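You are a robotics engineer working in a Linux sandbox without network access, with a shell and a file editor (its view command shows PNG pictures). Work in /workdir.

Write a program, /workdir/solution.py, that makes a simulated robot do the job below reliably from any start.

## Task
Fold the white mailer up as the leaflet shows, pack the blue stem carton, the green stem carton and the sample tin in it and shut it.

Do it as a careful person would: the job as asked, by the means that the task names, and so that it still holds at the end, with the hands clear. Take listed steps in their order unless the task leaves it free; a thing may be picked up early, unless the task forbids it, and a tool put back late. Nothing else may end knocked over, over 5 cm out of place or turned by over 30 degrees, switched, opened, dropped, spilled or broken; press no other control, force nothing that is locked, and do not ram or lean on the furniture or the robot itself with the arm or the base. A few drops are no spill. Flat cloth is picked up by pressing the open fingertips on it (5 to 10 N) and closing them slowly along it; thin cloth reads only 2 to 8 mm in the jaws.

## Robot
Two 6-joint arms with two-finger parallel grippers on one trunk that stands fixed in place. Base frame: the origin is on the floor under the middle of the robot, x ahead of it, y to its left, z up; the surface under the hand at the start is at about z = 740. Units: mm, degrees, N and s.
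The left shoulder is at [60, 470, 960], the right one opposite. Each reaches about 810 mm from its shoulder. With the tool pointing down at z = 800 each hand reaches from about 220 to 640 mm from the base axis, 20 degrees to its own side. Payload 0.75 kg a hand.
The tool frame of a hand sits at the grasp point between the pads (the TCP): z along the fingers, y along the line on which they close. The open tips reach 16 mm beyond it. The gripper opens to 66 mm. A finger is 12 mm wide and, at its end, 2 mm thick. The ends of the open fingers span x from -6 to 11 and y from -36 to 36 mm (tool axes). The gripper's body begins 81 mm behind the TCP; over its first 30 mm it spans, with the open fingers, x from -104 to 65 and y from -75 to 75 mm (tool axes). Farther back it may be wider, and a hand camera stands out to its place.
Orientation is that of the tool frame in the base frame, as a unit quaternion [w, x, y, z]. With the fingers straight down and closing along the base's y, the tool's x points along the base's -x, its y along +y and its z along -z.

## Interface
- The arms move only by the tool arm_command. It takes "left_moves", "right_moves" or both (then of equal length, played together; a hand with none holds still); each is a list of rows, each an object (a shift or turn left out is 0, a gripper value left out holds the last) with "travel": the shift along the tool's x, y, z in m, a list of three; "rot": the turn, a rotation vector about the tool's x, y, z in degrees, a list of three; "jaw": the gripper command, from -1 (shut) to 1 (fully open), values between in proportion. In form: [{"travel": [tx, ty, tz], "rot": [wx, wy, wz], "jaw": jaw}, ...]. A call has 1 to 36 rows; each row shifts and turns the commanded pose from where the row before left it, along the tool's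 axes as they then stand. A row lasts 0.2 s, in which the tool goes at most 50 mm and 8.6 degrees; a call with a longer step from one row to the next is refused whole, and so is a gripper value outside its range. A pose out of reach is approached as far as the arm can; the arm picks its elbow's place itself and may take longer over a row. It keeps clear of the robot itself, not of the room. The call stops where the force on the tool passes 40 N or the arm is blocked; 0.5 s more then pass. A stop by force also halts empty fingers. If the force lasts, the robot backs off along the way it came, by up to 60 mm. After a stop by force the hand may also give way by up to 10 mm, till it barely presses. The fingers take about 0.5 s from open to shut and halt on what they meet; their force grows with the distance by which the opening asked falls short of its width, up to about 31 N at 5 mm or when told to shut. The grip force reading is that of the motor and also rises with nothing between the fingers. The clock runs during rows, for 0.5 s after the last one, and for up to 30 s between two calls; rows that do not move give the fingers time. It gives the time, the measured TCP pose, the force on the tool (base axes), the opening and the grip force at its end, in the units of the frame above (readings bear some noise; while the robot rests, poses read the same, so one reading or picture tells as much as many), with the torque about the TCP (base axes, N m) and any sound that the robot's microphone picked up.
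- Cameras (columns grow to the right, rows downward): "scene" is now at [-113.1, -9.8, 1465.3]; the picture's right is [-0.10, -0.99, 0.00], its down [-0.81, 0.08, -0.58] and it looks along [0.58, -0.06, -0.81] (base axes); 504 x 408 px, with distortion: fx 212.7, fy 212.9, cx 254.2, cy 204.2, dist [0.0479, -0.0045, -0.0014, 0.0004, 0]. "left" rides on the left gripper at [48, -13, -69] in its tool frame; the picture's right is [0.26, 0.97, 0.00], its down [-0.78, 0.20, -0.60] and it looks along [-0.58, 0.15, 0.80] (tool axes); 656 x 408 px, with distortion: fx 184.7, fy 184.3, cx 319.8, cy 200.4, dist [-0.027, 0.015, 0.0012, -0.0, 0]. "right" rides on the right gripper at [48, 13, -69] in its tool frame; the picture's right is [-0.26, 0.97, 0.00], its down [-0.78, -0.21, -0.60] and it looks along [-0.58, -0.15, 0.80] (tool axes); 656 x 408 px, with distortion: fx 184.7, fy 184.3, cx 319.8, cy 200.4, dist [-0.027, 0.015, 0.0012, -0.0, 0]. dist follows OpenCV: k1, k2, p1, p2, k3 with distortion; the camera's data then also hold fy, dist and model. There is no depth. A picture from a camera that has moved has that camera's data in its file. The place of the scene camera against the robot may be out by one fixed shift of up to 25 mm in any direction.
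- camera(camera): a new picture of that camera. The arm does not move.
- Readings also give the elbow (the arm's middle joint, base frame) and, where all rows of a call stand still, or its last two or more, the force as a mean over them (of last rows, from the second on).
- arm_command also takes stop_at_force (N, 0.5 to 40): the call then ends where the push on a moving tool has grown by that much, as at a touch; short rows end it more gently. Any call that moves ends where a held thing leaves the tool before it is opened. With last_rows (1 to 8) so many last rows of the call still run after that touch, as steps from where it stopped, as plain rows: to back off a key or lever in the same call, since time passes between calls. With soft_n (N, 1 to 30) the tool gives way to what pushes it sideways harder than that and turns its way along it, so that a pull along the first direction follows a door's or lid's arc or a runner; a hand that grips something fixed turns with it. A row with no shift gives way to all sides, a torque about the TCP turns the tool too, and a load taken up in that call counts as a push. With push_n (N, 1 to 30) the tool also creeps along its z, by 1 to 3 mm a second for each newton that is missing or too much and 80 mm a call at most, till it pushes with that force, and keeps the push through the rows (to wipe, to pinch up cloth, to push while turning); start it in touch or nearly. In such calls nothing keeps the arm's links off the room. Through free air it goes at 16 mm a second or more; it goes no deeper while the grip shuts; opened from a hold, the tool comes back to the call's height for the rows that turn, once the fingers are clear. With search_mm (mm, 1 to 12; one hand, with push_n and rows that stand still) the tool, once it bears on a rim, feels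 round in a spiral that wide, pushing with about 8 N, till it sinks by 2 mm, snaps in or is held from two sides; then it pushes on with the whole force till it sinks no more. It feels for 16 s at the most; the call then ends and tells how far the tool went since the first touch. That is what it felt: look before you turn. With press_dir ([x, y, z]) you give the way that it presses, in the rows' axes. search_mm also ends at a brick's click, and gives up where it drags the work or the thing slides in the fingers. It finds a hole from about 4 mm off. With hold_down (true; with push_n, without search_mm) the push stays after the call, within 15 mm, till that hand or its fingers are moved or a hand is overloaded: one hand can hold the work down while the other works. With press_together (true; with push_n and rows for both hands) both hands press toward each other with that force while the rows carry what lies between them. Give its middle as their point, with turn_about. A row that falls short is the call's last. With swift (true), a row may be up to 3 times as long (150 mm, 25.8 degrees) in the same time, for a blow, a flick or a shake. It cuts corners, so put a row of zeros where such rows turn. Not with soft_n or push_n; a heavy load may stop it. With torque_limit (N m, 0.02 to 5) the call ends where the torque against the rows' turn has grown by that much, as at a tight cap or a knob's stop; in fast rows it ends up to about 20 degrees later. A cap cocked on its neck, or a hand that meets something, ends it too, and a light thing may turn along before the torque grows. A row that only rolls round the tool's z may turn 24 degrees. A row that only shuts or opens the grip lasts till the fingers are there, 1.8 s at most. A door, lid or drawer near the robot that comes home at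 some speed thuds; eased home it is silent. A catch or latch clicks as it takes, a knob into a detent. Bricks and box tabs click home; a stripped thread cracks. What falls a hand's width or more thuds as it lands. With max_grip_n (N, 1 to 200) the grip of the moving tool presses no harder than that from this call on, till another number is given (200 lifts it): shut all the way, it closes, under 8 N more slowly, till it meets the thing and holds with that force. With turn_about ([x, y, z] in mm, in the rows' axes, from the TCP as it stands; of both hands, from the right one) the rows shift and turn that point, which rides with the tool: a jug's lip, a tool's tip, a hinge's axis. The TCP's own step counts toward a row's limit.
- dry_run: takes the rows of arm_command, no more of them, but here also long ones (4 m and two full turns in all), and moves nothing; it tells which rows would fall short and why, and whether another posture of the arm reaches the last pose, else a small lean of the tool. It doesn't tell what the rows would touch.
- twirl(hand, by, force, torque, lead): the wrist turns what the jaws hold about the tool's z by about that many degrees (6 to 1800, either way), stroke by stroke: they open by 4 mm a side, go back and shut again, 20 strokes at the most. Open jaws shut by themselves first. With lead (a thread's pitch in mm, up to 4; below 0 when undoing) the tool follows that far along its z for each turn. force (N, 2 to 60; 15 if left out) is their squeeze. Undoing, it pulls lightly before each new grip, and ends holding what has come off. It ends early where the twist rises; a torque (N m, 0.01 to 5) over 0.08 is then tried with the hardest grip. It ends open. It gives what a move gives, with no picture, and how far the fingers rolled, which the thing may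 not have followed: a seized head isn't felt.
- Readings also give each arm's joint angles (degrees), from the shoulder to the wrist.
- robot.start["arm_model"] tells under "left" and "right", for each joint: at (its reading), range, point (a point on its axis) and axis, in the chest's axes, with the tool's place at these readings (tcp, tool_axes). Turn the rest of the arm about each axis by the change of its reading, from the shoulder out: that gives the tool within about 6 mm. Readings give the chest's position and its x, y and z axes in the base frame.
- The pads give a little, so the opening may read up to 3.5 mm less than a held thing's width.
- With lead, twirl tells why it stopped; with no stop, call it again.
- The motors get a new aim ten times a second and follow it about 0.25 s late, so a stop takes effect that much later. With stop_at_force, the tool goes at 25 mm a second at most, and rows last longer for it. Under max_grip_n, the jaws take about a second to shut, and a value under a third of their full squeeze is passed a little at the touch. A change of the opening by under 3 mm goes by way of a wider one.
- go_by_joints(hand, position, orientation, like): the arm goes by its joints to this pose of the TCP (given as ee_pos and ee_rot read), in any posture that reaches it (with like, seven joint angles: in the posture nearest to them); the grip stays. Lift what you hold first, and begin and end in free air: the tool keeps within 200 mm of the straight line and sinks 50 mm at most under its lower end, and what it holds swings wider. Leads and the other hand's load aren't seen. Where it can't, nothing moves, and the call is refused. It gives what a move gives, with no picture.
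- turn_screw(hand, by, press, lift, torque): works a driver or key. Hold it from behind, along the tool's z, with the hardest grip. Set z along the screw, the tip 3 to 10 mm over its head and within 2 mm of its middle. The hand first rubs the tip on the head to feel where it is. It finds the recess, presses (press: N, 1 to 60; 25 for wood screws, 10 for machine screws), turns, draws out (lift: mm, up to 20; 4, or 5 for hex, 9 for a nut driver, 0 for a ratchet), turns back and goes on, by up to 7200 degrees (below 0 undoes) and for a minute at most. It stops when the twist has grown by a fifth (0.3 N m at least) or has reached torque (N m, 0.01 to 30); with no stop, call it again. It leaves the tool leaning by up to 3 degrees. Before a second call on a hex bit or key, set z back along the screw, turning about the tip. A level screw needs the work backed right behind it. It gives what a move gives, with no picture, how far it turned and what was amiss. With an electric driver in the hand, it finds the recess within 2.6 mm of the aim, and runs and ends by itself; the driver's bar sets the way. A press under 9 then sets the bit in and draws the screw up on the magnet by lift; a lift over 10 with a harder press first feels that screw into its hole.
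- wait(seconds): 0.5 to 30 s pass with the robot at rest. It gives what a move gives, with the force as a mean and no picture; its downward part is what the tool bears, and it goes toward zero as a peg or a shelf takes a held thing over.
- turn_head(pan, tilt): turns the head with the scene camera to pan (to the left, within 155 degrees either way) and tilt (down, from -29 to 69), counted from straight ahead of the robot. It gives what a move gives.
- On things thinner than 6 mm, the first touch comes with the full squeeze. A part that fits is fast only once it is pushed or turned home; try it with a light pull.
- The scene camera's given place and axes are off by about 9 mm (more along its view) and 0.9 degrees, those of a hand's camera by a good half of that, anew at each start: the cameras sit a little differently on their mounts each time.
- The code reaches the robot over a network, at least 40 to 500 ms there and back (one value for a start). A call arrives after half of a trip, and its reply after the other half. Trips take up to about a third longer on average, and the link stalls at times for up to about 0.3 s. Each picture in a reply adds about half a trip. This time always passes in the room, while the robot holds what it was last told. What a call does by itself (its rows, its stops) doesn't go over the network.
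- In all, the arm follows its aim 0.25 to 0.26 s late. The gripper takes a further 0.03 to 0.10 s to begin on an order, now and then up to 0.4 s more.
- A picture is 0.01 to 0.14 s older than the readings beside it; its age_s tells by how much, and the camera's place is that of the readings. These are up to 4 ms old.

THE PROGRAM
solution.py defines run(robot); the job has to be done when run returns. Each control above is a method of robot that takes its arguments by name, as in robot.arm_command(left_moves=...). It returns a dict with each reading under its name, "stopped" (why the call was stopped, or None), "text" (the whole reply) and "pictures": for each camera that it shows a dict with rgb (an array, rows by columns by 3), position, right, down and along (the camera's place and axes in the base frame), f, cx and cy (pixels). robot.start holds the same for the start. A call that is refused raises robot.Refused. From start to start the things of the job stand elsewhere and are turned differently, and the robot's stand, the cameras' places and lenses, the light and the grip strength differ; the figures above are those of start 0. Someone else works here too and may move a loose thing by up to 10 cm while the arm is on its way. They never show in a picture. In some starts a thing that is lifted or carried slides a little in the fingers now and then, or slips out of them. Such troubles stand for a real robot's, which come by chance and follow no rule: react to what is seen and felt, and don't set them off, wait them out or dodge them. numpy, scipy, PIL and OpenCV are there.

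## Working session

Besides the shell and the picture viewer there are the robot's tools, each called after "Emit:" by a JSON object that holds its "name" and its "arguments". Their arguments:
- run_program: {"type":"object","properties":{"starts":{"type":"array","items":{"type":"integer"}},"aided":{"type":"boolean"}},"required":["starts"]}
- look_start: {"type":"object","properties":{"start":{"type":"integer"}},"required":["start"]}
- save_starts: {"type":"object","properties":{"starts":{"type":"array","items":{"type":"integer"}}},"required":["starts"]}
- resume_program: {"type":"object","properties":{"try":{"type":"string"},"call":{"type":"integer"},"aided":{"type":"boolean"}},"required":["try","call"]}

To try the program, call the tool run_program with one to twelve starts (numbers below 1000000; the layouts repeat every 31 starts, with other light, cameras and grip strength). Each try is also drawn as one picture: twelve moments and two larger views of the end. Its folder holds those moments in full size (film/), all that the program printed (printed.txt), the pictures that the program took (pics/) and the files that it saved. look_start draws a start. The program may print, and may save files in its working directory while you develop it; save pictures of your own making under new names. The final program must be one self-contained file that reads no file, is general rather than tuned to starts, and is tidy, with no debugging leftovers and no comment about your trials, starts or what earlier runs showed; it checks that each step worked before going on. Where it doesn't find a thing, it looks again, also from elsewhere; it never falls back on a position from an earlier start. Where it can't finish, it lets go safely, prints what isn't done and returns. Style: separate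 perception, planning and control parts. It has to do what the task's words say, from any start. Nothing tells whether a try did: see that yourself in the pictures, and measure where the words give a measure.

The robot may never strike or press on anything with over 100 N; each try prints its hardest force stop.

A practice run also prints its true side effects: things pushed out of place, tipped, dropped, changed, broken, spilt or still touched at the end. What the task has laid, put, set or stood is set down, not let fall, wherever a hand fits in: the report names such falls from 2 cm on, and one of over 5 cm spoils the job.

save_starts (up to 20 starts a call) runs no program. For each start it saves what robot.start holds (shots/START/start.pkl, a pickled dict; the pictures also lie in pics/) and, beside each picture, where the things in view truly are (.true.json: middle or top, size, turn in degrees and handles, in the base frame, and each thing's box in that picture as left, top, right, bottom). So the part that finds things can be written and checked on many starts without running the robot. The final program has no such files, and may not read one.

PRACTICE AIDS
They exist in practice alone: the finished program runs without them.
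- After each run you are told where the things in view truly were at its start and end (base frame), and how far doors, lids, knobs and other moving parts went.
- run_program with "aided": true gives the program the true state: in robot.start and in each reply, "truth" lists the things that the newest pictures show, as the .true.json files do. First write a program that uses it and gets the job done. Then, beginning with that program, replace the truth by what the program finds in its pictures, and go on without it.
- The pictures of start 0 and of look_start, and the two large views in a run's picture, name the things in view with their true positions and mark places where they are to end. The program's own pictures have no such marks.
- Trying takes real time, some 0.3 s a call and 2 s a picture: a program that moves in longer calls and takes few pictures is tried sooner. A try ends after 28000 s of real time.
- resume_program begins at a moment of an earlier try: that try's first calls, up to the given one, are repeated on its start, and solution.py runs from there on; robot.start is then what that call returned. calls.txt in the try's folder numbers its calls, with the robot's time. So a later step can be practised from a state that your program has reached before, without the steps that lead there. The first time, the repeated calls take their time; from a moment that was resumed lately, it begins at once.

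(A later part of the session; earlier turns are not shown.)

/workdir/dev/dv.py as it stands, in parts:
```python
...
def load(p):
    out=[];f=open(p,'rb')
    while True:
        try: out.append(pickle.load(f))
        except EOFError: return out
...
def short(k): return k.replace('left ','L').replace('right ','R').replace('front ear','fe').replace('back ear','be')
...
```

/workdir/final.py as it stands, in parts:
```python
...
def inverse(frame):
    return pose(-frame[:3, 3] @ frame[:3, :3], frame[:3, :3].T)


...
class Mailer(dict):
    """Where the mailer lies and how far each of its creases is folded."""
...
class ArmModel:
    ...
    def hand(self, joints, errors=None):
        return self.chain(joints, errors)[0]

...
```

```bash
cd /workdir/dev; cat > le.py <<'E'
"""le.py RUN: statistics of lift_edge"""
from dv import *
for d in sorted(glob.glob(f'/workdir/runs/{sys.argv[1]}*/log.pkl')):
    L=load(d); print('==',d.split('/')[-2]); rec=[]; M=None
    ms=[k['arms'] for n,k,r in L if n=='note' and k['name']=='view'][-1]
    for n,k,r in L:
        if n not in('note','start'): last=(n,k,r)
        elif n=='note' and k['name']=='look': M=Mailer(k['after'])
        elif n=='note' and k['name']=='servo': rec.append((last,k,M))
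    for i,((n,k,r),s,M) in enumerate(rec):
        for h in HANDS:
            mv=k.get(h+'_moves')
            if mv and len(mv)>3 and all(m.get('travel')==[0,0,1e-6] for m in mv) and mv[0]['jaw']>.8 and mv[-1]['jaw']>0:
                B=inverse(M.frame); m=ms[h][0]; sg=SIDE[h]
                def e(j):
                    g,aim,_,q,push,op=rec[j][1]['d'][h]; v=((B@m.hand(q))[:3,3]-(B@m.hand(g))[:3,3])*(sg,1,1); F=(B[:3,:3]@rec[j][0][2][h+'_contact_force'])*(sg,1,1)
                    return f'({v[0]:4.1f},{v[2]:4.1f} F{F[0]:3.0f},{F[2]:3.0f})'
                g=(B@m.hand(s['d'][h][0]))[:3,3]; name=f'{h} outer' if abs(g[0])>150 else f'right {"back" if g[1]>0 else "front"} ear'
                t0,t1=rec[i-2][1]['truth'],rec[min(i+4+(abs(g[0])>150),len(rec)-1)][1]['truth']
                print(s['n'],short(name)[:3],'above',e(i-2),'down',e(i-1),'shut',e(i),f'w{s["d"][h][5]:.0f}','up',e(i+1),f'{t0.get(name)}->{t1.get(name)}','moved',t1['x']-t0['x'],t1['y']-t0['y'],t1['yaw']-t0['yaw'])
E
python3 le.py 068
```

```text
== 068_start110
104 Rbe above ( 0.2,-1.0 F -3,  5) down ( 1.1, 0.7 F  4, 10) shut ( 8.5,-2.4 F  8, 13) w39 up ( 8.1, 3.6 F 10, -5) 0.0->12.8 moved 1.0 0.0 1.0
136 Rfe above (-0.2, 0.8 F -3,  5) down ( 0.9, 0.8 F  1, 13) shut ( 8.4,-2.2 F 10, 16) w40 up (13.1,-5.2 F 20, -3) 0.0->6.7 moved 0.0 0.0 0.0
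146 Rfe above ( 0.3, 1.5 F -3,  5) down ( 1.2, 0.8 F -1, 11) shut ( 7.2,-1.5 F  9, 14) w49 up ( 6.5,-2.0 F 12, -7) 6.7->8.5 moved 0.0 0.0 0.0
156 Rfe above (-0.0, 2.1 F -2,  4) down ( 0.9, 0.5 F -2, 12) shut ( 4.8,-1.5 F  1, 14) w49 up ( 6.7,-3.1 F 12, -6) 8.5->9.3 moved 1.0 0.0 0.0
263 Rou above (-0.4, 0.7 F -2,  5) down ( 0.3, 1.4 F -1, 14) shut ( 6.0,-1.1 F  5, 14) w45 up (89.0,-61.8 F  4, -9) 0.0->69.8 moved 1.0 0.0 1.0
361 Lou above (-1.2, 2.0 F -2,  5) down ( 0.5, 0.6 F  2, 10) shut ( 4.8,-1.8 F  3, 12) w44 up (84.7,-57.5 F  5, -8) -0.0->65.7 moved 1.0 -3.0 -1.0
== 068_start112
98 Rbe above ( 1.3, 0.2 F -2,  5) down ( 2.2, 0.6 F  5, 14) shut ( 7.7,-2.1 F  3,  2) w42 up ( 7.8,-2.0 F  3,  1) 0.0->0.2 moved 1.0 0.0 0.0
137 Rfe above ( 1.1, 2.8 F  0,  5) down ( 1.9, 0.9 F  7, 11) shut ( 8.3,-2.2 F 11, 15) w40 up ( 0.5, 0.8 F  1, -9) 0.0->4.6 moved 1.0 0.0 0.0
147 Rfe above ( 0.9,-1.0 F -2,  5) down ( 1.9, 0.6 F -2, 16) shut ( 8.6,-2.5 F 12, 13) w39 up ( 0.4, 1.0 F  3,-10) 4.6->21.4 moved 0.0 0.0 0.0
275 Rou above (-2.4, 2.8 F -2,  5) down (-0.4, 1.2 F -1, 10) shut ( 6.4,-1.4 F  9,  9) w44 up (84.4,-61.6 F  1, -8) 0.0->0.8 moved 1.0 -1.0 0.0
288 Rou above (-0.7, 4.1 F -3,  5) down ( 0.5, 0.7 F -1, 10) shut ( 6.2,-1.6 F  6, 10) w45 up (84.1,-57.5 F  3, -8) 0.8->65.6 moved 4.0 1.0 2.0
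== 068_start51
103 Rbe above ( 0.4, 1.1 F -2,  5) down ( 1.4, 0.7 F  8,  7) shut ( 8.8,-2.6 F  4, 11) w40 up (-0.7, 3.2 F  0, -7) 0.0->0.2 moved 1.0 0.0 0.0
113 Rbe above ( 1.1, 0.9 F -1,  5) down ( 2.0, 0.5 F 10,  9) shut ( 8.3,-2.5 F  5, 10) w40 up (-1.3, 3.3 F  0, -8) 0.2->0.0 moved 1.0 0.0 1.0
123 Rbe above (-0.8, 1.3 F -2,  4) down ( 0.6, 0.5 F 11, 10) shut ( 8.6,-2.5 F 11,  8) w39 up (-1.7, 3.3 F  0, -7) 0.0->0.0 moved 1.0 1.0 1.0
133 Rbe above ( 0.1, 1.3 F -1,  3) down ( 0.9, 0.5 F  6,  7) shut ( 7.6,-2.1 F  0,  1) w42 up ( 7.7,-2.0 F  3,  0) 0.0->0.0 moved 0.0 0.0 1.0
147 Rbe above ( 2.5, 0.6 F -1,  4) down ( 3.3, 0.8 F  7, 10) shut ( 8.5,-2.2 F  9, 10) w39 up (-0.1, 2.1 F  1, -7) 0.0->0.0 moved 1.0 0.0 0.0
157 Rbe above ( 1.1,-1.8 F -2,  4) down ( 2.8, 0.2 F -0, 11) shut ( 8.3,-2.6 F  6,  9) w39 up (-0.4, 1.8 F  1, -8) 0.0->0.0 moved 0.0 0.0 1.0
167 Rbe above ( 1.1,-0.1 F  0,  4) down ( 1.6, 0.4 F  6,  8) shut ( 8.7,-2.4 F 13,  7) w38 up (-0.7, 2.1 F  2, -8) 0.0->0.6 moved 0.0 0.0 0.0
177 Rbe above (-0.2, 0.5 F -2,  4) down ( 1.4, 0.5 F -1, 10) shut ( 8.6,-2.4 F 11,  9) w39 up (-0.7, 2.4 F  0, -7) 0.6->5.2 moved 1.0 1.0 2.0
207 Rbe above ( 0.0, 1.6 F -1,  4) down ( 0.7, 0.1 F  2, 10) shut ( 4.6,-2.0 F  8,  8) w49 up ( 3.7, 0.4 F  4, -7) 5.2->12.1 moved 1.0 0.0 0.0
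240 Rfe above (-2.3, 3.6 F -3,  5) down ( 0.5, 0.6 F  1,  7) shut ( 8.5,-2.7 F 13,  9) w40 up (10.0,-2.6 F 17, -2) 0.2->8.3 moved 2.0 1.0 -1.0
250 Rfe above (-1.3, 3.9 F -2,  5) down ( 0.3, 0.7 F -1,  6) shut ( 4.2,-1.6 F  3,  4) w49 up ( 0.1, 0.1 F  3, -8) 8.3->13.9 moved 0.0 0.0 0.0
359 Rou above (-1.0, 3.0 F -1,  4) down ( 0.1, 1.8 F  3, 11) shut ( 5.6,-0.6 F  9, 10) w45 up (89.4,-63.7 F  4, -8) 0.0->69.5 moved 1.0 0.0 1.0
== 068_start52
95 Rbe above (-0.4, 1.3 F -3,  4) down ( 1.1, 0.6 F  2,  8) shut ( 7.7,-2.2 F  3,  2) w42 up ( 8.2,-2.2 F  4,  0) 0.1->37.5 moved 3.0 0.0 1.0
130 Rfe above (-0.7, 1.5 F  2,  4) down ( 0.6, 0.8 F  1,  8) shut ( 8.8,-2.3 F  8, 15) w39 up (12.2,-2.5 F 18, -2) 0.0->9.1 moved 0.0 0.0 0.0
140 Rfe above (-0.2, 1.3 F -3,  4) down ( 1.3, 0.4 F -1, 10) shut ( 5.6,-1.9 F  4, 12) w49 up ( 6.3,-1.9 F 11, -6) 9.1->10.9 moved 1.0 -1.0 0.0
243 Rou above (-1.5, 0.8 F -1,  5) down (-0.8, 1.9 F  3, 15) shut ( 6.1,-0.4 F 11, 15) w45 up (89.5,-64.1 F  5, -8) 0.0->68.8 moved 0.0 0.0 0.0
332 Lou above (-0.9, 2.3 F -1,  4) down ( 0.7, 0.5 F -4, 10) shut ( 6.1,-1.5 F  6,  9) w45 up (84.0,-53.9 F  5, -8) -0.0->64.9 moved 0.0 -2.0 0.0
== 068_start53
115 Rbe above ( 0.1, 0.0 F -3,  5) down ( 1.7, 0.3 F  3, 11) shut ( 8.9,-2.8 F  3,  2) w38 up ( 9.1,-2.7 F  3, -0) 0.0->5.5 moved 2.0 1.0 1.0
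127 Rbe above ( 0.5,-0.5 F -1,  4) down ( 1.2, 0.0 F  4, 10) shut ( 5.0,-2.0 F 10, 10) w48 up ( 3.9, 2.2 F  4, -6) 5.5->12.3 moved 0.0 0.0 0.0
159 Rfe above (-2.0, 2.6 F -2,  5) down (-0.6, 0.8 F -1, 10) shut ( 8.4,-2.4 F 14, 16) w40 up ( 0.5, 1.1 F  1, -6) 0.2->5.7 moved 0.0 1.0 0.0
169 Rfe above (-2.5, 2.0 F -1,  5) down (-0.6, 0.4 F  0, 11) shut ( 8.3,-2.8 F 12, 16) w40 up (-0.6, 0.7 F  3, -9) 5.7->22.4 moved 0.0 1.0 0.0
275 Rou above (-1.4,-0.9 F -1,  5) down (-1.2, 1.6 F  2, 15) shut ( 5.8,-1.0 F 10, 16) w45 up (87.7,-62.6 F  4, -7) -0.0->66.5 moved 1.0 0.0 1.0
353 Lou above (-1.8, 2.3 F -2,  5) down (-1.2, 2.0 F  1, 11) shut ( 5.7,-0.7 F  9, 13) w45 up (83.3,-58.9 F  2, -9) -0.0->0.7 moved 0.0 0.0 0.0
366 Lou above (-2.4, 3.3 F -3,  4) down (-1.9, 1.9 F -3, 10) shut ( 6.7,-0.9 F 10, 11) w45 up (85.7,-57.0 F  5, -8) 0.7->62.3 moved 0.0 -1.0 -1.0
== 068_start54
107 Rbe above ( 4.0,-1.7 F -3,  4) down ( 4.6, 0.4 F 11, 12) shut ( 9.2,-3.0 F  4, 14) w39 up ( 0.1, 5.0 F  1, -8) 0.1->8.3 moved 2.0 1.0 1.0
141 Rfe above ( 1.6, 1.5 F -2,  5) down ( 1.7, 0.6 F  0, 15) shut ( 9.1,-2.6 F 11, 11) w40 up (10.8,-1.3 F 19, -1) 0.0->9.5 moved 0.0 0.0 0.0
246 Rou above ( 0.3,-2.4 F -1,  5) down ( 1.7, 1.4 F  8, 14) shut ( 6.7,-0.7 F 10, 13) w45 up (88.7,-60.9 F  4, -7) 0.0->69.3 moved 2.0 0.0 1.0
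330 Lou above (-2.1, 1.0 F -3,  4) down ( 0.9, 0.7 F  6, 13) shut ( 6.6,-1.8 F 12, 15) w46 up (85.9,-58.0 F  5, -9) -0.1->63.8 moved 1.0 -1.0 -1.0
== 068_start55
107 Rbe above ( 0.6,-0.8 F -3,  4) down ( 1.4, 0.6 F  1, 12) shut ( 8.9,-2.5 F 10, 10) w39 up (-1.8, 6.2 F  3, -6) 0.1->8.9 moved 2.0 0.0 1.0
139 Rfe above ( 0.3,-0.5 F -3,  5) down ( 0.5, 0.8 F -2, 10) shut ( 8.3,-2.5 F  8, 17) w40 up (12.7,-3.5 F 18, -4) 0.0->8.0 moved 1.0 -1.0 0.0
149 Rfe above ( 0.3, 1.2 F -2,  6) down ( 0.3, 0.5 F  1, 14) shut ( 4.4,-1.8 F  7, 12) w49 up ( 0.5,-0.9 F  5, -9) 8.0->13.8 moved 0.0 0.0 0.0
256 Rou above (-2.5, 0.0 F -2,  6) down (-1.9, 1.4 F -1, 12) shut ( 6.0,-1.1 F  8, 11) w45 up (88.1,-61.5 F  4, -8) -0.0->70.3 moved 1.0 -1.0 1.0
336 Lou above ( 0.5, 0.8 F -2,  5) down ( 2.2, 0.9 F  1, 14) shut ( 5.7,-1.3 F  7, 10) w46 up (86.2,-57.9 F  4, -7) -0.0->33.5 moved 1.0 -1.0 0.0
== 068_start56
110 Rbe above ( 0.2, 1.8 F -3,  3) down ( 1.5, 0.9 F  2, 12) shut ( 9.0,-2.3 F  4,  3) w38 up ( 9.2,-2.3 F  2,  1) 0.1->10.9 moved 1.0 1.0 2.0
144 Rfe above ( 0.1, 3.1 F -2,  5) down ( 1.2, 1.1 F -2, 12) shut ( 8.3,-1.8 F 12, 15) w41 up (11.9,-3.9 F 15, -3) 0.0->7.6 moved 1.0 1.0 -1.0
154 Rfe above ( 0.4, 2.8 F -3,  5) down ( 2.2, 0.9 F -4,  8) shut ( 4.4,-1.3 F  4,  8) w48 up ( 6.0,-2.9 F  9, -8) 7.6->9.4 moved 0.0 0.0 0.0
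262 Rou above (-1.1, 0.8 F -2,  5) down (-0.6, 1.7 F  0, 14) shut ( 6.2,-0.9 F  8, 14) w45 up (89.8,-62.4 F  4, -8) 0.0->69.1 moved 1.0 0.0 1.0
348 Lou above (-2.3, 1.8 F -1,  4) down (-0.9, 1.5 F  3, 10) shut ( 5.3,-0.8 F  8, 10) w46 up (85.5,-61.8 F -2, -7) 0.0->0.6 moved 1.0 0.0 0.0
361 Lou above (-1.2, 2.3 F -3,  5) down ( 0.4, 0.9 F  4,  8) shut ( 5.6,-1.2 F  8, 10) w46 up (84.8,-60.9 F  1, -8) 0.6->0.3 moved 1.0 0.0 -1.0
374 Lou above (-3.0, 3.3 F -2,  4) down (-1.3, 2.6 F -3,  5) shut ( 5.7,-0.8 F  5,  5) w46 up (84.1,-58.9 F -0, -8) 0.3->0.1 moved 0.0 0.0 0.0
388 Lou above (-1.9, 5.4 F -2,  6) down (-0.5, 2.3 F -1,  5) shut ( 5.9,-0.2 F  8,  4) w45 up (83.5,-57.5 F  1, -9) 0.1->0.2 moved 0.0 0.0 0.0
401 Lou above (-3.3, 7.0 F -2,  4) down (-1.5, 3.8 F -2,  4) shut ( 5.7, 0.6 F  4,  4) w46 up (82.9,-56.3 F  2, -9) 0.2->0.1 moved 0.0 0.0 0.0
414 Lou above (-2.9, 7.6 F -2,  5) down (-1.4, 4.5 F -1,  5) shut ( 6.2, 1.0 F  4,  4) w45 up (81.8,-55.6 F  0, -8) 0.1->0.0 moved 0.0 0.0 0.0
428 Lou above (-2.3, 7.9 F -1,  5) down (-1.1, 4.7 F  2,  4) shut ( 6.3, 1.3 F  5,  4) w46 up (81.6,-54.8 F  2, -9) -0.0->0.5 moved 0.0 0.0 0.0
441 Lou above (-3.6, 9.2 F -3,  5) down (-2.1, 6.4 F  1,  5) shut ( 5.4, 2.9 F  3,  4) w46 up (80.0,-49.4 F  2, -8) 0.5->0.8 moved 1.0 0.0 -1.0
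454 Lou above (-3.1, 8.6 F -2,  4) down (-3.0, 6.2 F -1,  5) shut (-2.6, 4.5 F  0,  4) w44 up (80.9,-54.1 F  1, -9) 0.8->0.5 moved 0.0 1.0 0.0
== 068_start57
105 Rbe above ( 3.7,-6.4 F -3,  5) down ( 4.1, 0.4 F -1, 20) shut ( 8.7,-2.5 F  4, 14) w38 up ( 3.4,-5.6 F  2, -6) 0.0->1.4 moved 0.0 3.0 2.0
115 Rbe above ( 3.9,-7.3 F -3,  8) down ( 3.8, 0.5 F  3, 20) shut ( 8.6,-2.4 F  8, 16) w38 up ( 3.2,-5.5 F  1, -9) 1.4->0.9 moved 0.0 5.0 1.0
125 Rbe above ( 3.8,-7.5 F -3,  6) down ( 3.8, 0.4 F -1, 20) shut (10.3,-2.5 F  2, 19) w38 up ( 1.5,-3.4 F  2, -7) 0.9->1.2 moved 0.0 6.0 2.0
135 Rbe above ( 4.3,-7.4 F  3,  9) down ( 4.1, 0.5 F -0, 22) shut ( 9.9,-2.7 F  7, 17) w38 up ( 1.7,-3.9 F  1, -8) 1.2->0.9 moved -1.0 5.0 2.0
179 Rbe above ( 4.7,-7.2 F -0,  5) down ( 4.7, 0.5 F  2, 22) shut ( 8.5,-2.4 F  9, 16) w39 up ( 1.7,-2.5 F  1, -7) 0.9->0.4 moved 0.0 7.0 0.0
189 Rbe above ( 3.5,-7.5 F  1,  6) down ( 3.7, 0.5 F -2, 21) shut ( 9.3,-2.2 F  5, 16) w38 up ( 0.8,-2.3 F  1, -7) 0.4->0.2 moved -1.0 7.0 1.0
199 Rbe above ( 4.3,-6.4 F -3,  5) down ( 4.2, 0.9 F  9, 19) shut ( 8.2,-2.4 F 11, 16) w39 up (-0.3,-1.5 F  1, -8) 0.2->0.0 moved 0.0 6.0 0.0
209 Rbe above ( 3.6,-6.2 F -2,  3) down ( 3.6, 0.4 F  2, 18) shut ( 7.1,-2.4 F  8, 14) w38 up (-0.0,-0.8 F  2, -8) 0.0->0.1 moved 0.0 7.0 0.0
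240 Rbe above ( 2.3,-4.7 F -3,  4) down ( 3.2, 0.6 F -2, 19) shut ( 6.9,-2.2 F  5, 13) w38 up ( 0.0,-1.2 F  1, -8) 0.1->0.2 moved 0.0 7.0 1.0
250 Rbe above ( 5.0,-6.9 F -2,  4) down ( 4.7, 0.5 F  3, 18) shut ( 9.2,-2.3 F  6, 18) w39 up ( 0.5,-1.2 F  1, -7) 0.2->-0.0 moved 0.0 6.0 0.0
260 Rbe above ( 4.1,-4.6 F -3,  4) down ( 4.6, 0.8 F  4, 17) shut ( 7.7,-2.2 F  6, 14) w38 up ( 0.4, 0.6 F  2, -7) -0.0->0.1 moved 0.0 8.0 0.0
270 Rbe above ( 3.6,-4.5 F -3,  4) down ( 3.7, 0.8 F  3, 17) shut ( 7.5,-2.1 F  7, 13) w38 up ( 0.1, 0.0 F  2, -7) 0.1->1.4 moved 0.0 6.0 1.0
== 068_start58
99 Rbe above ( 1.3,-0.6 F -2,  4) down ( 2.3, 0.4 F -0, 12) shut ( 9.5,-2.6 F  8, 11) w39 up (-0.0, 4.3 F  2, -7) 0.0->6.7 moved 2.0 1.0 2.0
134 Rfe above ( 0.4, 1.1 F -3,  5) down ( 2.1, 1.0 F  1, 11) shut ( 8.3,-2.2 F  9, 16) w40 up (10.8,-0.7 F 19, -1) 0.0->10.5 moved 1.0 0.0 0.0
241 Rou above ( 2.1,-0.0 F -2,  5) down ( 2.3, 1.5 F  6, 13) shut ( 7.2,-1.0 F  4, 13) w45 up (90.1,-62.4 F  3, -9) 0.0->68.9 moved 0.0 -1.0 0.0
308 Lou above (-0.5, 0.8 F  1,  5) down (-0.3, 1.0 F -0, 11) shut ( 6.2,-1.4 F  6, 13) w45 up (85.6,-58.1 F  4, -9) 0.2->66.0 moved 1.0 -1.0 0.0
```

```bash
cd /workdir/dev; cat drift.py; cat ../src/20_arm.py
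```

```text
"""drift.py RUN: calls at which the true mailer moved"""
from dv import *
import re
for d in sorted(glob.glob(f'/workdir/runs/{sys.argv[1]}*')):
    if os.path.exists(d+'/servo.pkl'): S=pickle.load(open(d+'/servo.pkl','rb'))
    else:
        S=[(k['n'],k['truth']) for n,k,r in load(d+'/log.pkl') if n=='note' and k['name']=='servo']; pickle.dump(S,open(d+'/servo.pkl','wb'))
    st={int(m[1]):''.join(w[:2] for w in m[2].split() if w!='the') for m in re.finditer(r'# (\d+) (.*?) t\d',open(d+'/out.txt').read())}
    out=[];last=None;on=False;pl=None
    for n,t in S:
        lab=[v for k,v in st.items() if k<n][-1]
        if 'x' not in t: continue
        p=np.array([t['x'],t['y'],t['yaw']])
        if lab[:2] in('fi','la') or lab.endswith('as'): continue
        if last is None or abs(p-last)[:2].max()>=4 or abs(p-last)[2]>=2:
            out.append((f'[{lab}] ' if lab!=pl else '')+f'{n}:{p[0]:.0f},{p[1]:.0f},{p[2]:.0f}'); last=p; pl=lab
    print(d[-8:],' '.join(out))
# ======================================================================
# Models: the arms
# ======================================================================
# A hand's pose is that of its tool frame moved to the middle of the fingertips.

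JOINT_AXES = np.array([UP, Y_AXIS, Y_AXIS, X_AXIS, Y_AXIS, X_AXIS])
LINKS = np.array([(0, 0, 0), (59.55, 0, 300), (200, 0, 0), (100, 0, 0), (69.74, 0, 0), (130, 0, 0)], float)
JOINT_RANGE = np.array([(-170, 170), (-100, 69), (-78, 86), (-170, 170), (-102, 123), (-172, 172)], float)
FLANGE_TO_TOOL = turn(Y_AXIS * 90)
TOOL_TO_TIP = pose((3.0, 0.0, 16.0))
FULL_OPENING = 66.0

FINGER_WEDGE = np.array([(x * half, y, z) for half, ys, z in ((4.9, (0, 1.5), 0), (18, (0, 22), -55))
                         for x in (-1, 1) for y in ys], float)
FINGER_ROOT = cuboid((-18, 26), (0, 29), (-97, -52))
HAND_BODY = [cuboid((-26, 32), (-75, 75), (-128, -97)), cuboid((-25, 25), (-30, 30), (-216, -128)),
             cuboid((-107, -25), (-24, 24), (-145, -97)), cuboid((35, 62), (-28, 28), (-112, -80))]


def finger_blocks(opening):
    """Convex blocks of both fingers, in the hand's frame."""
    return [(block + (0, opening / 2, 0)) * (1, side, 1)
            for block in (FINGER_WEDGE, FINGER_ROOT) for side in (-1, 1)]


class ArmModel:
    """Kinematics of one arm, as its motors read it and as it truly is."""

    # Joint offsets, shift and lean of the base, link lengths, shift and turn of the camera.
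    ERROR_SPREAD = np.array([1.5, 1.5, 1.5, 3, 1.5, 1.5, 3, 3, 3, .5, .5, 1, 1, 5, 5, 5, .5, .5, .5])

    def __init__(self, shoulder, camera_mount):
        self.shoulder = np.array(shoulder, float)
        self.camera_mount = camera_mount
        self.errors = np.zeros(len(self.ERROR_SPREAD))

    def chain(self, joints, errors=None):
        """The hand's pose, and a point on each joint's axis with the axis."""
        errors = self.errors if errors is None else errors
        point, rotation = self.shoulder + errors[6:9], turn((errors[9], errors[10], 0))
        stretch = (1, 1 + errors[11] / 306, 1 + errors[12] / 200, 1, 1, 1)
        points, axes = [], []
        for axis, link, angle, scale in zip(JOINT_AXES, LINKS, joints + errors[:6], stretch):
            points.append(point)
            axes.append(rotation @ axis)
            rotation = rotation @ turn(axis * angle)
            point = point + rotation @ link * scale
        return pose(point, rotation @ FLANGE_TO_TOOL) @ TOOL_TO_TIP, np.array(points), np.array(axes)

    def hand(self, joints, errors=None):
        return self.chain(joints, errors)[0]

    def tool_as_read(self, joints):
        return self.hand(joints, 0 * self.errors) @ inverse(TOOL_TO_TIP)

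    def mount(self, errors=None):
        return nudged(self.camera_mount, (self.errors if errors is None else errors)[13:])

    def camera(self, joints, errors=None):
        return self.hand(joints, errors) @ self.mount(errors)

    def jacobian(self, joints, errors=None):
        hand, points, axes = self.chain(joints, errors)
        return hand, np.r_[np.cross(axes, hand[:3, 3] - points).T * RAD, axes.T]

    def solve(self, target, joints, errors=None):
        """Joints near the given ones that put the hand at the target, or None."""
        for _ in range(40):
            hand, jacobian = self.jacobian(joints, errors)
            miss = difference(target, hand)
            if np.abs(miss).max() < 0.01:
                return joints
            step = np.linalg.solve(jacobian.T @ jacobian + 1e-4 * np.eye(6), jacobian.T @ miss)
            joints = joints + step * min(1, 20 / np.abs(step).max())
        return None

    def posture(self, target):
        """The elbow-up joints for a hand pose, or None where it is out of reach."""
        flange = target[:3, :3] @ FLANGE_TO_TOOL.T
        wrist = (target @ inverse(TOOL_TO_TIP))[:3, 3] - flange @ LINKS[4:].sum(0) - self.shoulder
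        upper, fore, span = np.linalg.norm(LINKS[1]), LINKS[2:4, 0].sum(), np.linalg.norm(wrist)
        if not 150 < span < upper + fore:
            return None
        rise = np.arcsin(wrist[2] / span)
        upper_rise = rise + np.arccos((upper ** 2 + span ** 2 - fore ** 2) / (2 * upper * span))
        fore_rise = rise - np.arccos((fore ** 2 + span ** 2 - upper ** 2) / (2 * fore * span))
        waist = np.arctan2(wrist[1], wrist[0]) / RAD
        shoulder = (np.arctan2(LINKS[1, 2], LINKS[1, 0]) - upper_rise) / RAD
        rest = (turn(UP * waist) @ turn(-Y_AXIS * fore_rise / RAD)).T @ flange
        wrist_joints = np.array([np.arctan2(rest[1, 0], -rest[2, 0]), np.arccos(np.clip(rest[0, 0], -1, 1)),
                                 np.arctan2(rest[0, 1], rest[0, 2])]) / RAD
        if abs(wrist_joints[0]) > 115:
            wrist_joints = wrapped(wrist_joints * (1, -1, 1) + (180, 0, 180))
        joints = self.solve(target, np.r_[waist, shoulder, -fore_rise / RAD - shoulder, wrist_joints] - self.errors[:6])
        return self.within_range(joints)

    @staticmethod
    def within_range(joints):
        """The joints if they are in range, else None; the hand's twist alone may fall a little short."""
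        if joints is None:
            return None
        allowed = np.clip(joints, *JOINT_RANGE.T)
        return allowed if (np.abs(allowed - joints) <= (1, 1, 1, 1, 1, 14)).all() else None

    @staticmethod
    def margin(joints):
        """How far the joints are from the ends of their ranges."""
        return min((joints - JOINT_RANGE[:, 0]).min(), (JOINT_RANGE[:, 1] - joints).min())

    def ease(self, target):
        """How far a pose keeps the arm from its joints' ends, from a straight wrist and from full stretch."""
        joints = self.posture(target)
        return -np.inf if joints is None else min(self.margin(joints), abs(joints[4]), joints[2] + 65)

    def joint_path(self, route, shift, angle):
        """Postures along a route on which each joint turns evenly, in steps of at most this shift and angle."""
        path = [route[0]]
        for start, end in zip(route, route[1:]):
            poses = [self.hand(joints) for joints in np.linspace(start, end, 9)]
            steps = np.array(list(map(difference, poses[1:], poses))).reshape(-1, 2, 3)
            path += list(np.linspace(start, end, int(8 * (np.linalg.norm(steps, axis=2) / (shift, angle)).max()) + 2)[1:])
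        return path

    def weight_torques(self, joints):
        """Torque (N m) of the arm's own weight about each joint."""
        hand, points, axes = self.chain(joints)
        masses = [(1, 0.8, 0.3 * points[1] + 0.7 * points[2]), (2, 0.8, (points[2] + points[3]) / 2),
                  (3, 0.32, (points[3] + points[4]) / 2), (4, 0.41, (points[4] + 2 * points[5]) / 3),
                  (5, 0.7, apply(hand, (-21, 0, -108)))]
        torques = np.zeros(6)
        for joint, mass, centre in masses:
            moments = np.cross(centre - points[:joint + 1], -UP * mass * 0.00981)
            torques[:joint + 1] += (moments * axes[:joint + 1]).sum(1)
        return torques

    def blocks(self, joints, opening):
        """Convex blocks of the fingers, the hand and the arm, in the world."""
        hand, points, _ = self.chain(joints)
        ball = 40 * np.r_[np.eye(3), -np.eye(3), unit(cuboid((-1, 1), (-1, 1), (-1, 1)))]
        limbs = [np.r_[points[2] + ball, points[4] + ball], np.r_[points[1] + 1.8 * ball, points[2] + 1.8 * ball]]
        return [apply(hand, block) for block in finger_blocks(opening) + HAND_BODY] + limbs
```

```bash
cd /workdir/dev; cat > lag.py <<'E'
"""lag.py RUN hand a b: joints-aim, joints-goal per own call"""
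from dv import *
run,h,a,b=sys.argv[1:5]; L=load(glob.glob(f'/workdir/runs/{run}*/log.pkl')[0])
m=[k['arms'][h][0] for n,k,r in L if n=='note' and k['name']=='view'][-1]
for n,k,r in L:
    if n not in('note','start'): last=(n,k,r)
    elif n=='note' and k['name']=='servo' and int(a)<=k['n']<=int(b) and (len(last[1].get(h+'_moves',[]))>2 or last[1].get('hand')==h):
        g,aim,way,j,push,op=k['d'][h]
        print(k['n'],last[0][:3],len(last[1].get(h+'_moves',[])),'q',j.round(),''.join('-0+'[int(round(w))+1] for w in way),'j-aim',(j-aim).round(1),'j-goal',(j-g).round(1),'tip',(m.hand(j)-m.hand(g))[:3,3].round())
E
python3 lag.py 068_start57 right 1 125 | cut -c1-190; python3 - <<'E'
from dv import *
for run,ns in (('068_start57',(94,214,275)),('068_start56',(334,382,462)),('068_start51',(92,))):
  for n in ns:
    job=pickle.load(open(f'/workdir/runs/{run}/ck_{n}.pkl','rb'))[0]
    for h in HANDS: print(run,n,h,job.hands[h].lag_table.round(2).tolist(),len(job.hands[h].lag_samples))
E
```

```text
2 go_ 0 q [ 15. -12.  26.   0.  77.  14.] 000000 j-aim [-5.3 -1.9  4.1 -0.1 -1.1 -5.3] j-goal [-5.3 -1.9  4.1 -0.1 -1.1 -5.3] tip [ -8. -31. -11.]
5 arm 36 q [  62.   39.  -14.  -42.   72. -117.] ++---- j-aim [-0.2  0.3  0.8  0.5  0.1  0.2] j-goal [-0.  -0.2  0.2  0.1 -0.4 -0.1] tip [-0.  1.  0.]
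8 arm 22 q [ 20.  31. -12.  27.  81. -98.] --++++ j-aim [ 0.1  2.5 -0.1 -0.2  0.2 -0. ] j-goal [-0.1 -0.   0.2 -0.   0.4  0.3] tip [-2. -1. -1.]
10 arm 29 q [ 26.  21.  35.  94.  37. -31.] +-++-+ j-aim [-0.2  2.1 -0.1 -0.5 -0.  -0.2] j-goal [-0.   0.1  0.1 -0.3 -0.3  0. ] tip [-0. -2. -2.]
12 arm 10 q [ 11.  36.  -2.  45.  69. -22.] -+--++ j-aim [ 0.3  0.4  0.3 -0.2 -0.2  0.4] j-goal [ 0.2 -0.  -0.3 -0.6 -0.2  0.6] tip [ 1. -0. -0.]
14 arm 22 q [ 68.  33.  -4. -38.  72.   7.] +---++ j-aim [-0.3  2.4  0.7  0.7  0.1 -0.7] j-goal [-0.1 -0.2  0.2  0.4  0.2 -0.6] tip [-1. -2.  0.]
16 arm 7 q [ 66.   7.  26. -32.  60.  20.] --++-+ j-aim [ 0.2  2.  -0.3  0.   0.3 -0.4] j-goal [-0.   0.3 -0.1  0.3  0.1 -0.2] tip [-1. -0. -2.]
18 arm 36 q [34.  5. 38. 67. 29. 91.] --++-+ j-aim [ 2.8  2.1 -1.2 -8.8  2.9 -5.9] j-goal [ 2.6  0.5 -0.9 -8.6  2.6 -5.6] tip [-24.  11.  -7.]
19 arm 5 q [32.  5. 40. 76. 26. 97.] --++-+ j-aim [ 0.   1.8 -0.  -0.2  0.2 -0.3] j-goal [-0.1  0.2  0.2  0.1 -0.1 -0.1] tip [-0. -2. -2.]
21 arm 14 q [ 19.  49. -37.  43.  79. 107.] -+--++ j-aim [-0.   0.1  1.3 -0.2 -0.2 -0.2] j-goal [-0.2 -0.4  0.7 -0.6 -0.2  0. ] tip [ 0. -4. -1.]
23 arm 11 q [ 38.  50. -36.  -0.  87. 136.] +++-++ j-aim [-0.3  0.2  0.9  0.1 -0.6 -0.2] j-goal [-0.1 -0.2  1.1 -0.2 -0.6  0. ] tip [-1. -3. -3.]
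25 arm 20 q [ 14. -13.  27.   4.  77.  14.] --++-- j-aim [ 0.2  1.6 -0.  -0.2  0.1  0.3] j-goal [ 0.1  0.4  0.1  0.1 -0.1  0.1] tip [-0.  1. -2.]
70 arm 11 q [34. 15. 35.  4. 33. -1.] +++0-- j-aim [-0.2  0.2 -0.2  0.1  0.2 -0.1] j-goal [ 0.  -0.2 -0.1 -0.   0.  -0.3] tip [1. 1. 1.]
74 arm 4 q [34. 21. 35.  4. 26. -1.] 0++0-- j-aim [-0.  -0.1 -0.   0.   0.2 -0. ] j-goal [ 0.1 -0.4  0.1 -0.1  0.  -0.2] tip [0. 1. 2.]
75 arm 3 q [34. 23. 36.  4. 25. -1.] 0++0-- j-aim [-0.1 -0.5 -0.1  0.1  0.3 -0.2] j-goal [ 0.  -0.1  0.5 -0.   0.2 -0.4] tip [-4. -2. -1.]
76 arm 15 q [ 35.  26.  28.   9.  30. -22.] ++-++- j-aim [-0.4 -0.7  0.8 -0.2  0.4  0.4] j-goal [-0.2 -0.3  0.6 -0.   0.7  0.2] tip [-4. -5. -1.]
77 arm 5 q [ 35.  20.  27.   7.  37. -21.] +---++ j-aim [-0.3  2.1  0.7 -0.1  0.  -0. ] j-goal [-0.1  0.   0.  -0.3  0.2  0.2] tip [-0. -1. -0.]
81 arm 5 q [36. 24. 30.  4. 26. -1.] +++--+ j-aim [-0.3 -0.  -0.2  0.5  0.5 -0.7] j-goal [-0.  -0.4 -0.   0.2  0.3 -0.4] tip [0. 0. 2.]
82 arm 3 q [36. 25. 31.  3. 25. -1.] +++--+ j-aim [-0.3 -0.6 -0.1  0.1  0.3 -0.2] j-goal [-0.  -0.2  0.5 -0.2  0.3  0.1] tip [-3. -3. -1.]
83 arm 14 q [42. 31. 18.  4. 31. -3.] ++-++- j-aim [-0.8 -0.9  0.9 -0.5  0.   0.3] j-goal [-0.6 -0.4  0.8 -0.3  0.4  0.1] tip [-1. -8. -0.]
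84 arm 5 q [43. 25. 17.  4. 38. -3.] +--0++ j-aim [-0.   2.3  0.9 -0.4 -0.1  0.5] j-goal [ 0.2 -0.1  0.2 -0.5  0.1  0.7] tip [-2. -1. -1.]
88 arm 4 q [42. 28. 22.  3. 25. -1.] -++--+ j-aim [ 0.1  0.1 -0.1 -0.   0.7 -0.2] j-goal [-0.1 -0.2  0.1 -0.3  0.5  0.1] tip [-0. -2.  1.]
89 arm 3 q [41. 29. 23.  4. 24. -1.] -++--+ j-aim [-0.  -1.   0.1  0.2  0.2 -0.2] j-goal [-0.2 -0.5  0.7 -0.1  0.3  0.1] tip [-3. -4.  0.]
90 arm 3 q [42. 30. 22.  3. 25. -0.] ++--++ j-aim [-0.8 -1.1  1.  -0.5 -0.3 -0. ] j-goal [-0.6 -0.5  0.8 -0.8  0.1  0.2] tip [ 0. -8.  0.]
91 arm 5 q [43. 24. 21.  3. 31. -0.] +---++ j-aim [-0.1  2.1  1.  -0.4  0.   0.4] j-goal [ 0.1 -0.2  0.3 -0.5  0.2  0.6] tip [-2. -2. -0.]
101 arm 12 q [ 36.  38. -12.  15.  59.  32.] -+-+++ j-aim [ 0.1  0.9  1.3 -0.6 -0.3  0.2] j-goal [-0.   0.6  0.7 -0.4 -0.1  0.4] tip [-3. -4. -9.]
103 arm 4 q [ 36.  44. -10.  16.  50.  30.] -+++-- j-aim [ 0.1  0.9  0.1 -0.5  0.5  0.5] j-goal [-0.   0.5  0.3 -0.3  0.3  0.3] tip [-3. -4. -6.]
104 arm 4 q [36. 45. -9. 16. 50. 30.] -+++-- j-aim [-0.  -0.2  0.2 -0.4  0.9  0.7] j-goal [-0.2 -0.3  0.4 -0.2  0.7  0.5] tip [-3. -4.  0.]
105 arm 8 q [35. 45. -9. 16. 49. 29.] -+++-- j-aim [-0.5  0.   0.5 -0.6  0.5  0.2] j-goal [-0.7 -0.2  0.8 -0.4  0.3  0. ] tip [-0. -9. -2.]
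106 arm 17 q [ 37.  44. -12.  16.  53.  31.] +---++ j-aim [-0.3  3.4  1.2  0.  -0.2 -0.2] j-goal [-0.1  0.4  0.3 -0.2 -0.   0. ] tip [-2. -3. -6.]
108 arm 3 q [ 37.  43. -12.  15.  54.  32.] +---++ j-aim [-0.1  3.2  1.3 -0.2 -0.4  0.2] j-goal [ 0.1  0.3  0.5 -0.4 -0.3  0.4] tip [-2. -3. -6.]
111 arm 3 q [ 36.  39. -14.  14.  60.  32.] ----+- j-aim [ 0.2  3.3  1.2 -0.4  0.   0.6] j-goal [ 0.   0.4  0.5 -0.7  0.2  0.4] tip [-3. -4. -7.]
113 arm 4 q [ 36.  45. -11.  17.  51.  28.] 0+++-- j-aim [-0.   0.7  0.8 -0.2 -0.1  0.1] j-goal [-0.1  0.3  0.9  0.1 -0.3 -0.1] tip [-5. -4. -7.]
114 arm 4 q [ 36.  45. -11.  17.  51.  28.] 0+++-- j-aim [-0.1 -0.4  0.7 -0.1  0.6  0.5] j-goal [-0.1 -0.6  1.   0.1  0.4  0.2] tip [-4. -4.  0.]
115 arm 7 q [ 35.  46. -11.  16.  51.  28.] 0+++-- j-aim [-0.5 -0.1  0.8 -0.4  0.5  0.3] j-goal [-0.6 -0.3  1.  -0.2  0.3  0. ] tip [-2. -9. -2.]
116 arm 17 q [ 37.  45. -14.  15.  54.  31.] +---++ j-aim [-0.2  3.6  1.  -0.4  0.1  0.4] j-goal [-0.   0.5  0.1 -0.5  0.2  0.6] tip [-2. -3. -6.]
118 arm 3 q [ 37.  44. -14.  15.  55.  31.] +---++ j-aim [-0.1  3.3  1.1 -0.3 -0.7 -0. ] j-goal [ 0.1  0.3  0.3 -0.4 -0.6  0.2] tip [-0. -1. -4.]
121 arm 3 q [ 37.  40. -17.  14.  62.  30.] ----+- j-aim [ 0.3  3.3  1.4 -0.5 -0.3  0.8] j-goal [ 0.1  0.4  0.6 -0.7 -0.2  0.5] tip [-2. -3. -7.]
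123 arm 5 q [ 36.  47. -14.  16.  53.  27.] -+++-- j-aim [ 0.1  0.8  0.6 -0.3  0.   0.1] j-goal [-0.1  0.4  0.7 -0.1 -0.2 -0.3] tip [-4. -4. -7.]
124 arm 4 q [ 36.  47. -14.  17.  53.  27.] -+++-- j-aim [ 0.  -0.3  0.5 -0.2  0.7  0.3] j-goal [-0.2 -0.4  0.8 -0.   0.5  0. ] tip [-3. -4.  0.]
125 arm 8 q [ 36.  47. -14.  16.  53.  28.] -+++-- j-aim [-0.6 -0.1  0.8 -0.5  0.7  0.7] j-goal [-0.7 -0.3  1.  -0.3  0.5  0.4] tip [ -1. -10.  -3.]
068_start57 94 left [[0.12, 0.15, 0.69, 0.16, 0.33, 0.24], [-0.17, 0.41, -0.14, -0.26, -0.18, -0.12]] 15
068_start57 94 right [[0.15, 0.1, 0.67, 0.28, 0.22, 0.18], [-0.22, 0.31, -0.12, -0.21, -0.15, -0.24]] 13
068_start57 214 left [[0.13, 0.1, 0.64, 0.12, 0.35, 0.33], [-0.14, 0.37, -0.16, -0.19, -0.11, -0.12]] 18
068_start57 214 right [[0.15, 0.3, 1.17, -0.03, 0.22, 0.35], [-0.2, 0.44, -0.08, -0.27, -0.26, -0.21]] 22
068_start57 275 left [[0.14, 0.1, 0.6, 0.08, 0.4, 0.33], [-0.14, 0.29, -0.2, -0.14, -0.07, -0.15]] 20
068_start57 275 right [[0.15, 0.27, 1.32, -0.01, 0.23, 0.32], [-0.18, 0.46, -0.05, -0.27, -0.36, -0.18]] 27
068_start56 334 left [[0.15, 0.07, 0.61, 0.37, 0.27, 0.19], [-0.12, 0.37, -0.07, -0.15, -0.09, -0.13]] 23
068_start56 334 right [[0.12, 0.11, 0.96, 0.23, 0.08, -0.02], [-0.15, 0.14, 0.04, -0.28, -0.2, -0.25]] 32
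068_start56 382 left [[0.13, 0.09, 0.59, 0.32, 0.28, 0.17], [-0.17, 0.35, -0.09, -0.12, -0.12, -0.1]] 28
068_start56 382 right [[0.12, 0.11, 0.96, 0.23, 0.08, -0.02], [-0.15, 0.14, 0.04, -0.28, -0.2, -0.25]] 32
068_start56 462 left [[0.13, 0.09, 0.59, 0.16, 0.41, 0.17], [-0.2, 0.21, -0.24, -0.12, -0.12, 0.04]] 34
068_start56 462 right [[0.12, 0.11, 0.96, 0.23, 0.08, -0.02], [-0.15, 0.14, 0.04, -0.28, -0.2, -0.25]] 32
068_start51 92 left [[0.15, 0.0, 0.62, 0.25, 0.42, 0.24], [-0.18, 0.53, -0.09, -0.13, -0.2, -0.15]] 15
068_start51 92 right [[0.17, 0.21, 0.4, 0.3, 0.28, 0.22], [-0.21, 0.43, -0.21, -0.07, -0.04, -0.3]] 13
```

```bash
cd /workdir/dev; python3 lag.py 068_start56 left 335 462 | cut -c1-190 | awk 'NR<20 || NR>58'
```

```text
335 arm 6 q [ -49.   20.   19.  -36.   33. -109.] ---+-- j-aim [0.  2.5 0.4 0.2 0.2 0. ] j-goal [-0.1  0.4 -0.3  0.3 -0.1 -0.2] tip [ 0. -1. -2.]
336 arm 6 q [ -51.   29.   16.  -42.   27. -104.] -+---+ j-aim [ 0.1  0.2  0.9  0.2 -0.   0.1] j-goal [-0.1 -0.2  0.3 -0.2 -0.3  0.2] tip [-1.  0.  1.]
337 arm 5 q [ -50.   30.   13.  -40.   30. -105.] ++-++- j-aim [-0.4  0.2  0.9 -0.   0.3  0.3] j-goal [-0.3 -0.2  0.3  0.1  0.4  0.2] tip [-4.  0. -0.]
339 arm 12 q [ -48.   20.   20.  -37.   32. -107.] +-+++- j-aim [-0.1  2.3  0.2 -1.  -0.6  1.4] j-goal [ 0.   0.1  0.3 -0.9 -0.5  1.2] tip [ 0. -0. -1.]
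340 arm 7 q [-28.  19.  23. -47.  42. -81.] +-+-++ j-aim [-0.4  2.1 -0.1  0.4 -0.2 -0.3] j-goal [-0.3  0.  -0.   0.  -0.1 -0.2] tip [-1. -1. -0.]
344 arm 20 q [-37.  25.  10. -12.  48. -25.] -+-+++ j-aim [ 0.   0.5  0.6 -0.  -0.3 -0.1] j-goal [-0.1  0.1  0.   0.1 -0.2  0.1] tip [-0. -0. -1.]
346 arm 4 q [-37.  34.  11. -15.  38. -21.] 0++--+ j-aim [-0.1  0.3 -0.4  0.4  0.3 -0.2] j-goal [-0.2 -0.1 -0.3  0.   0.1 -0.1] tip [ 1. -2.  2.]
347 arm 4 q [-37.  34.  12. -15.  37. -21.] 0++--+ j-aim [-0.1 -0.1 -0.1  0.4  0.5 -0.3] j-goal [-0.2 -0.2  0.1  0.1  0.2 -0.1] tip [-1. -1.  2.]
348 arm 6 q [-36.  35.  12. -15.  37. -21.] 0++--+ j-aim [ 0.6  0.1  0.1  0.5  0.6 -0.2] j-goal [ 0.6 -0.1  0.3  0.2  0.3 -0.1] tip [ 1.  5. -1.]
349 arm 36 q [-38.  28.   8. -13.  45. -26.] -+-++- j-aim [  8.6  -2.8  19.9  -3.7 -14.4  13.5] j-goal [  8.4  -3.3  19.2  -3.6 -14.3  13.3] tip [  6.  85. -62.]
350 arm 36 q [-42.  28.  -1. -10.  54. -33.] -+-++- j-aim [ 4.2 -3.4 11.  -1.5 -5.8  6.2] j-goal [ 4.1 -3.9 10.3 -1.4 -5.7  6. ] tip [  2.  44. -17.]
351 arm 29 q [-47.  31. -11.  -9.  60. -39.] -+-++- j-aim [-0.   0.2  0.7  0.1  0.   0.5] j-goal [-0.1 -0.3  0.   0.1  0.1  0.3] tip [-1. -0.  2.]
353 arm 7 q [-40.  23.   0. -11.  59. -31.] +-+--+ j-aim [-0.1  2.7 -0.5 -0.2  0.1  0.5] j-goal [ 0.   0.3 -0.5 -0.6 -0.1  0.6] tip [ 1. -3.  0.]
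357 arm 5 q [-36.  25.   9. -13.  48. -24.] +++--+ j-aim [-0.3  0.3 -0.4  0.1  0.4  0. ] j-goal [-0.2 -0.1 -0.3 -0.3  0.1  0.2] tip [ 0. -3.  2.]
359 arm 4 q [-36.  33.  11. -15.  38. -20.] +++--+ j-aim [-0.2  0.1 -0.   0.2  0.2  0.1] j-goal [-0.1 -0.3  0.1 -0.1 -0.1  0.2] tip [ 0. -1.  2.]
360 arm 4 q [-36.  35.  11. -16.  37. -20.] +++--+ j-aim [-0.2 -0.1  0.1  0.2  0.3  0.1] j-goal [-0.  -0.3  0.3 -0.1  0.1  0.2] tip [-1.  0.  1.]
361 arm 6 q [-36.  35.  11. -15.  37. -20.] +++--+ j-aim [0.4 0.1 0.2 0.5 0.2 0.1] j-goal [ 0.6 -0.1  0.4  0.2 -0.   0.3] tip [ 1.  6. -1.]
362 arm 36 q [-38.  29.   7. -13.  46. -25.] -+-++- j-aim [  8.6  -2.7  19.5  -3.5 -14.   13.5] j-goal [  8.4  -3.2  18.8  -3.4 -13.9  13.3] tip [  7.  85. -61.]
363 arm 36 q [-42.  28.  -1. -10.  54. -33.] -+-++- j-aim [ 4.1 -3.8 11.1 -1.2 -5.9  6.1] j-goal [ 3.9 -4.2 10.4 -1.1 -5.8  6. ] tip [  2.  44. -15.]
430 arm 36 q [-42.  28.  -2. -11.  56. -29.] -+-++- j-aim [ 4.1 -4.3 10.7 -1.9 -5.1  8.3] j-goal [ 4.  -4.6 10.  -1.9 -5.   8.1] tip [ 1. 42. -9.]
431 arm 29 q [-47.  31. -13.  -9.  61. -35.] -+-++- j-aim [-0.2 -0.6  0.5 -0.3  0.7  2.3] j-goal [-0.4 -1.  -0.2 -0.3  0.8  2.1] tip [-4. -3. 10.]
433 arm 7 q [-40.  23.  -2. -11.  60. -28.] +-+--+ j-aim [-0.4  2.  -1.1 -0.5  1.1  2.3] j-goal [-0.2 -0.5 -0.9 -0.7  0.8  2.3] tip [-1. -5.  9.]
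437 arm 5 q [-36.  25.   7. -13.  51. -21.] +++--+ j-aim [-0.2 -0.3 -1.3 -0.3  2.1  2.5] j-goal [ 0.  -0.6 -1.1 -0.5  1.7  2.5] tip [ 1. -3. 10.]
439 arm 4 q [-36.  34.   9. -15.  40. -17.] +++--+ j-aim [-0.2 -0.5 -1.1 -0.3  1.8  2.3] j-goal [ 0.  -0.7 -0.9 -0.5  1.4  2.3] tip [ 2. -4.  9.]
440 arm 4 q [-36.  35.   9. -16.  40. -17.] +++--+ j-aim [-0.2 -0.5 -0.9 -0.4  1.9  2.2] j-goal [ 0.  -0.5 -0.5 -0.5  1.5  2.2] tip [-1. -2.  6.]
441 arm 6 q [-35.  35.  10. -15.  39. -17.] +++--+ j-aim [ 0.6 -0.2 -0.6  0.2  1.6  2.4] j-goal [ 0.8 -0.3 -0.3  0.1  1.3  2.4] tip [2. 5. 3.]
442 arm 36 q [-38.  28.   5. -13.  48. -22.] -+-++- j-aim [  8.4  -3.6  18.3  -4.  -12.1  15.4] j-goal [  8.3  -4.   17.7  -4.  -12.   15.3] tip [  7.  80. -49.]
443 arm 36 q [-43.  28.  -4. -11.  56. -30.] -+-++- j-aim [ 3.4 -4.   9.2 -1.6 -4.2  7.5] j-goal [ 3.3 -4.3  8.6 -1.5 -4.1  7.3] tip [ 1. 35. -5.]
444 arm 23 q [-47.  31. -12.  -9.  61. -35.] -+-++- j-aim [-0.4 -0.8  0.5 -0.2  0.6  2.3] j-goal [-0.5 -1.1 -0.1 -0.1  0.7  2.1] tip [-4. -3. 11.]
446 arm 7 q [-39.  23.  -2. -11.  61. -27.] +-+--+ j-aim [-0.2  2.3 -1.6 -0.6  1.4  2.5] j-goal [-0.  -0.1 -1.4 -0.8  1.1  2.4] tip [ 1. -5.  9.]
450 arm 5 q [-36.  26.   7. -13.  50. -21.] +++--+ j-aim [-0.3 -0.3 -1.  -0.3  1.4  2.3] j-goal [-0.1 -0.5 -0.8 -0.5  1.   2.3] tip [ 1. -3.  8.]
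452 arm 4 q [-36.  34.   8. -15.  41. -17.] +++--+ j-aim [-0.2 -0.3 -1.3  0.   1.9  1.9] j-goal [ 0.  -0.6 -1.1 -0.1  1.5  1.8] tip [ 3. -3.  9.]
453 arm 4 q [-36.  35.   9. -16.  39. -17.] +++--+ j-aim [-0.2 -0.4 -1.1 -0.3  1.4  2.1] j-goal [-0.  -0.4 -0.7 -0.4  1.   2.1] tip [ 2. -3.  6.]
454 arm 6 q [-36.  35.   9. -16.  40. -16.] +++--+ j-aim [-0.2 -0.2 -1.  -0.6  1.7  2.9] j-goal [ 0.  -0.2 -0.7 -0.7  1.3  2.9] tip [-0. -3.  4.]
455 arm 36 q [-38.  29.   5. -13.  48. -21.] -+-++- j-aim [  8.5  -3.   18.3  -3.9 -12.6  15.8] j-goal [  8.4  -3.4  17.6  -3.8 -12.5  15.7] tip [  9.  80. -54.]
456 arm 36 q [-42.  28.  -3. -11.  56. -28.] -+-++- j-aim [ 4.2 -4.2 10.5 -2.2 -4.9  9.1] j-goal [ 4.1 -4.5  9.8 -2.1 -4.8  9. ] tip [ 2. 41. -9.]
457 arm 29 q [-46.  32. -13. -10.  61. -34.] -+-++- j-aim [-0.3 -0.6  0.5 -0.6  0.6  2.9] j-goal [-0.4 -0.9 -0.1 -0.5  0.7  2.8] tip [-5. -3.  9.]
459 arm 7 q [-39.  23.  -2. -11.  60. -27.] +-+--+ j-aim [-0.4  1.9 -1.  -0.7  1.   2.9] j-goal [-0.2 -0.6 -0.8 -0.9  0.7  2.8] tip [-1. -5.  9.]
```

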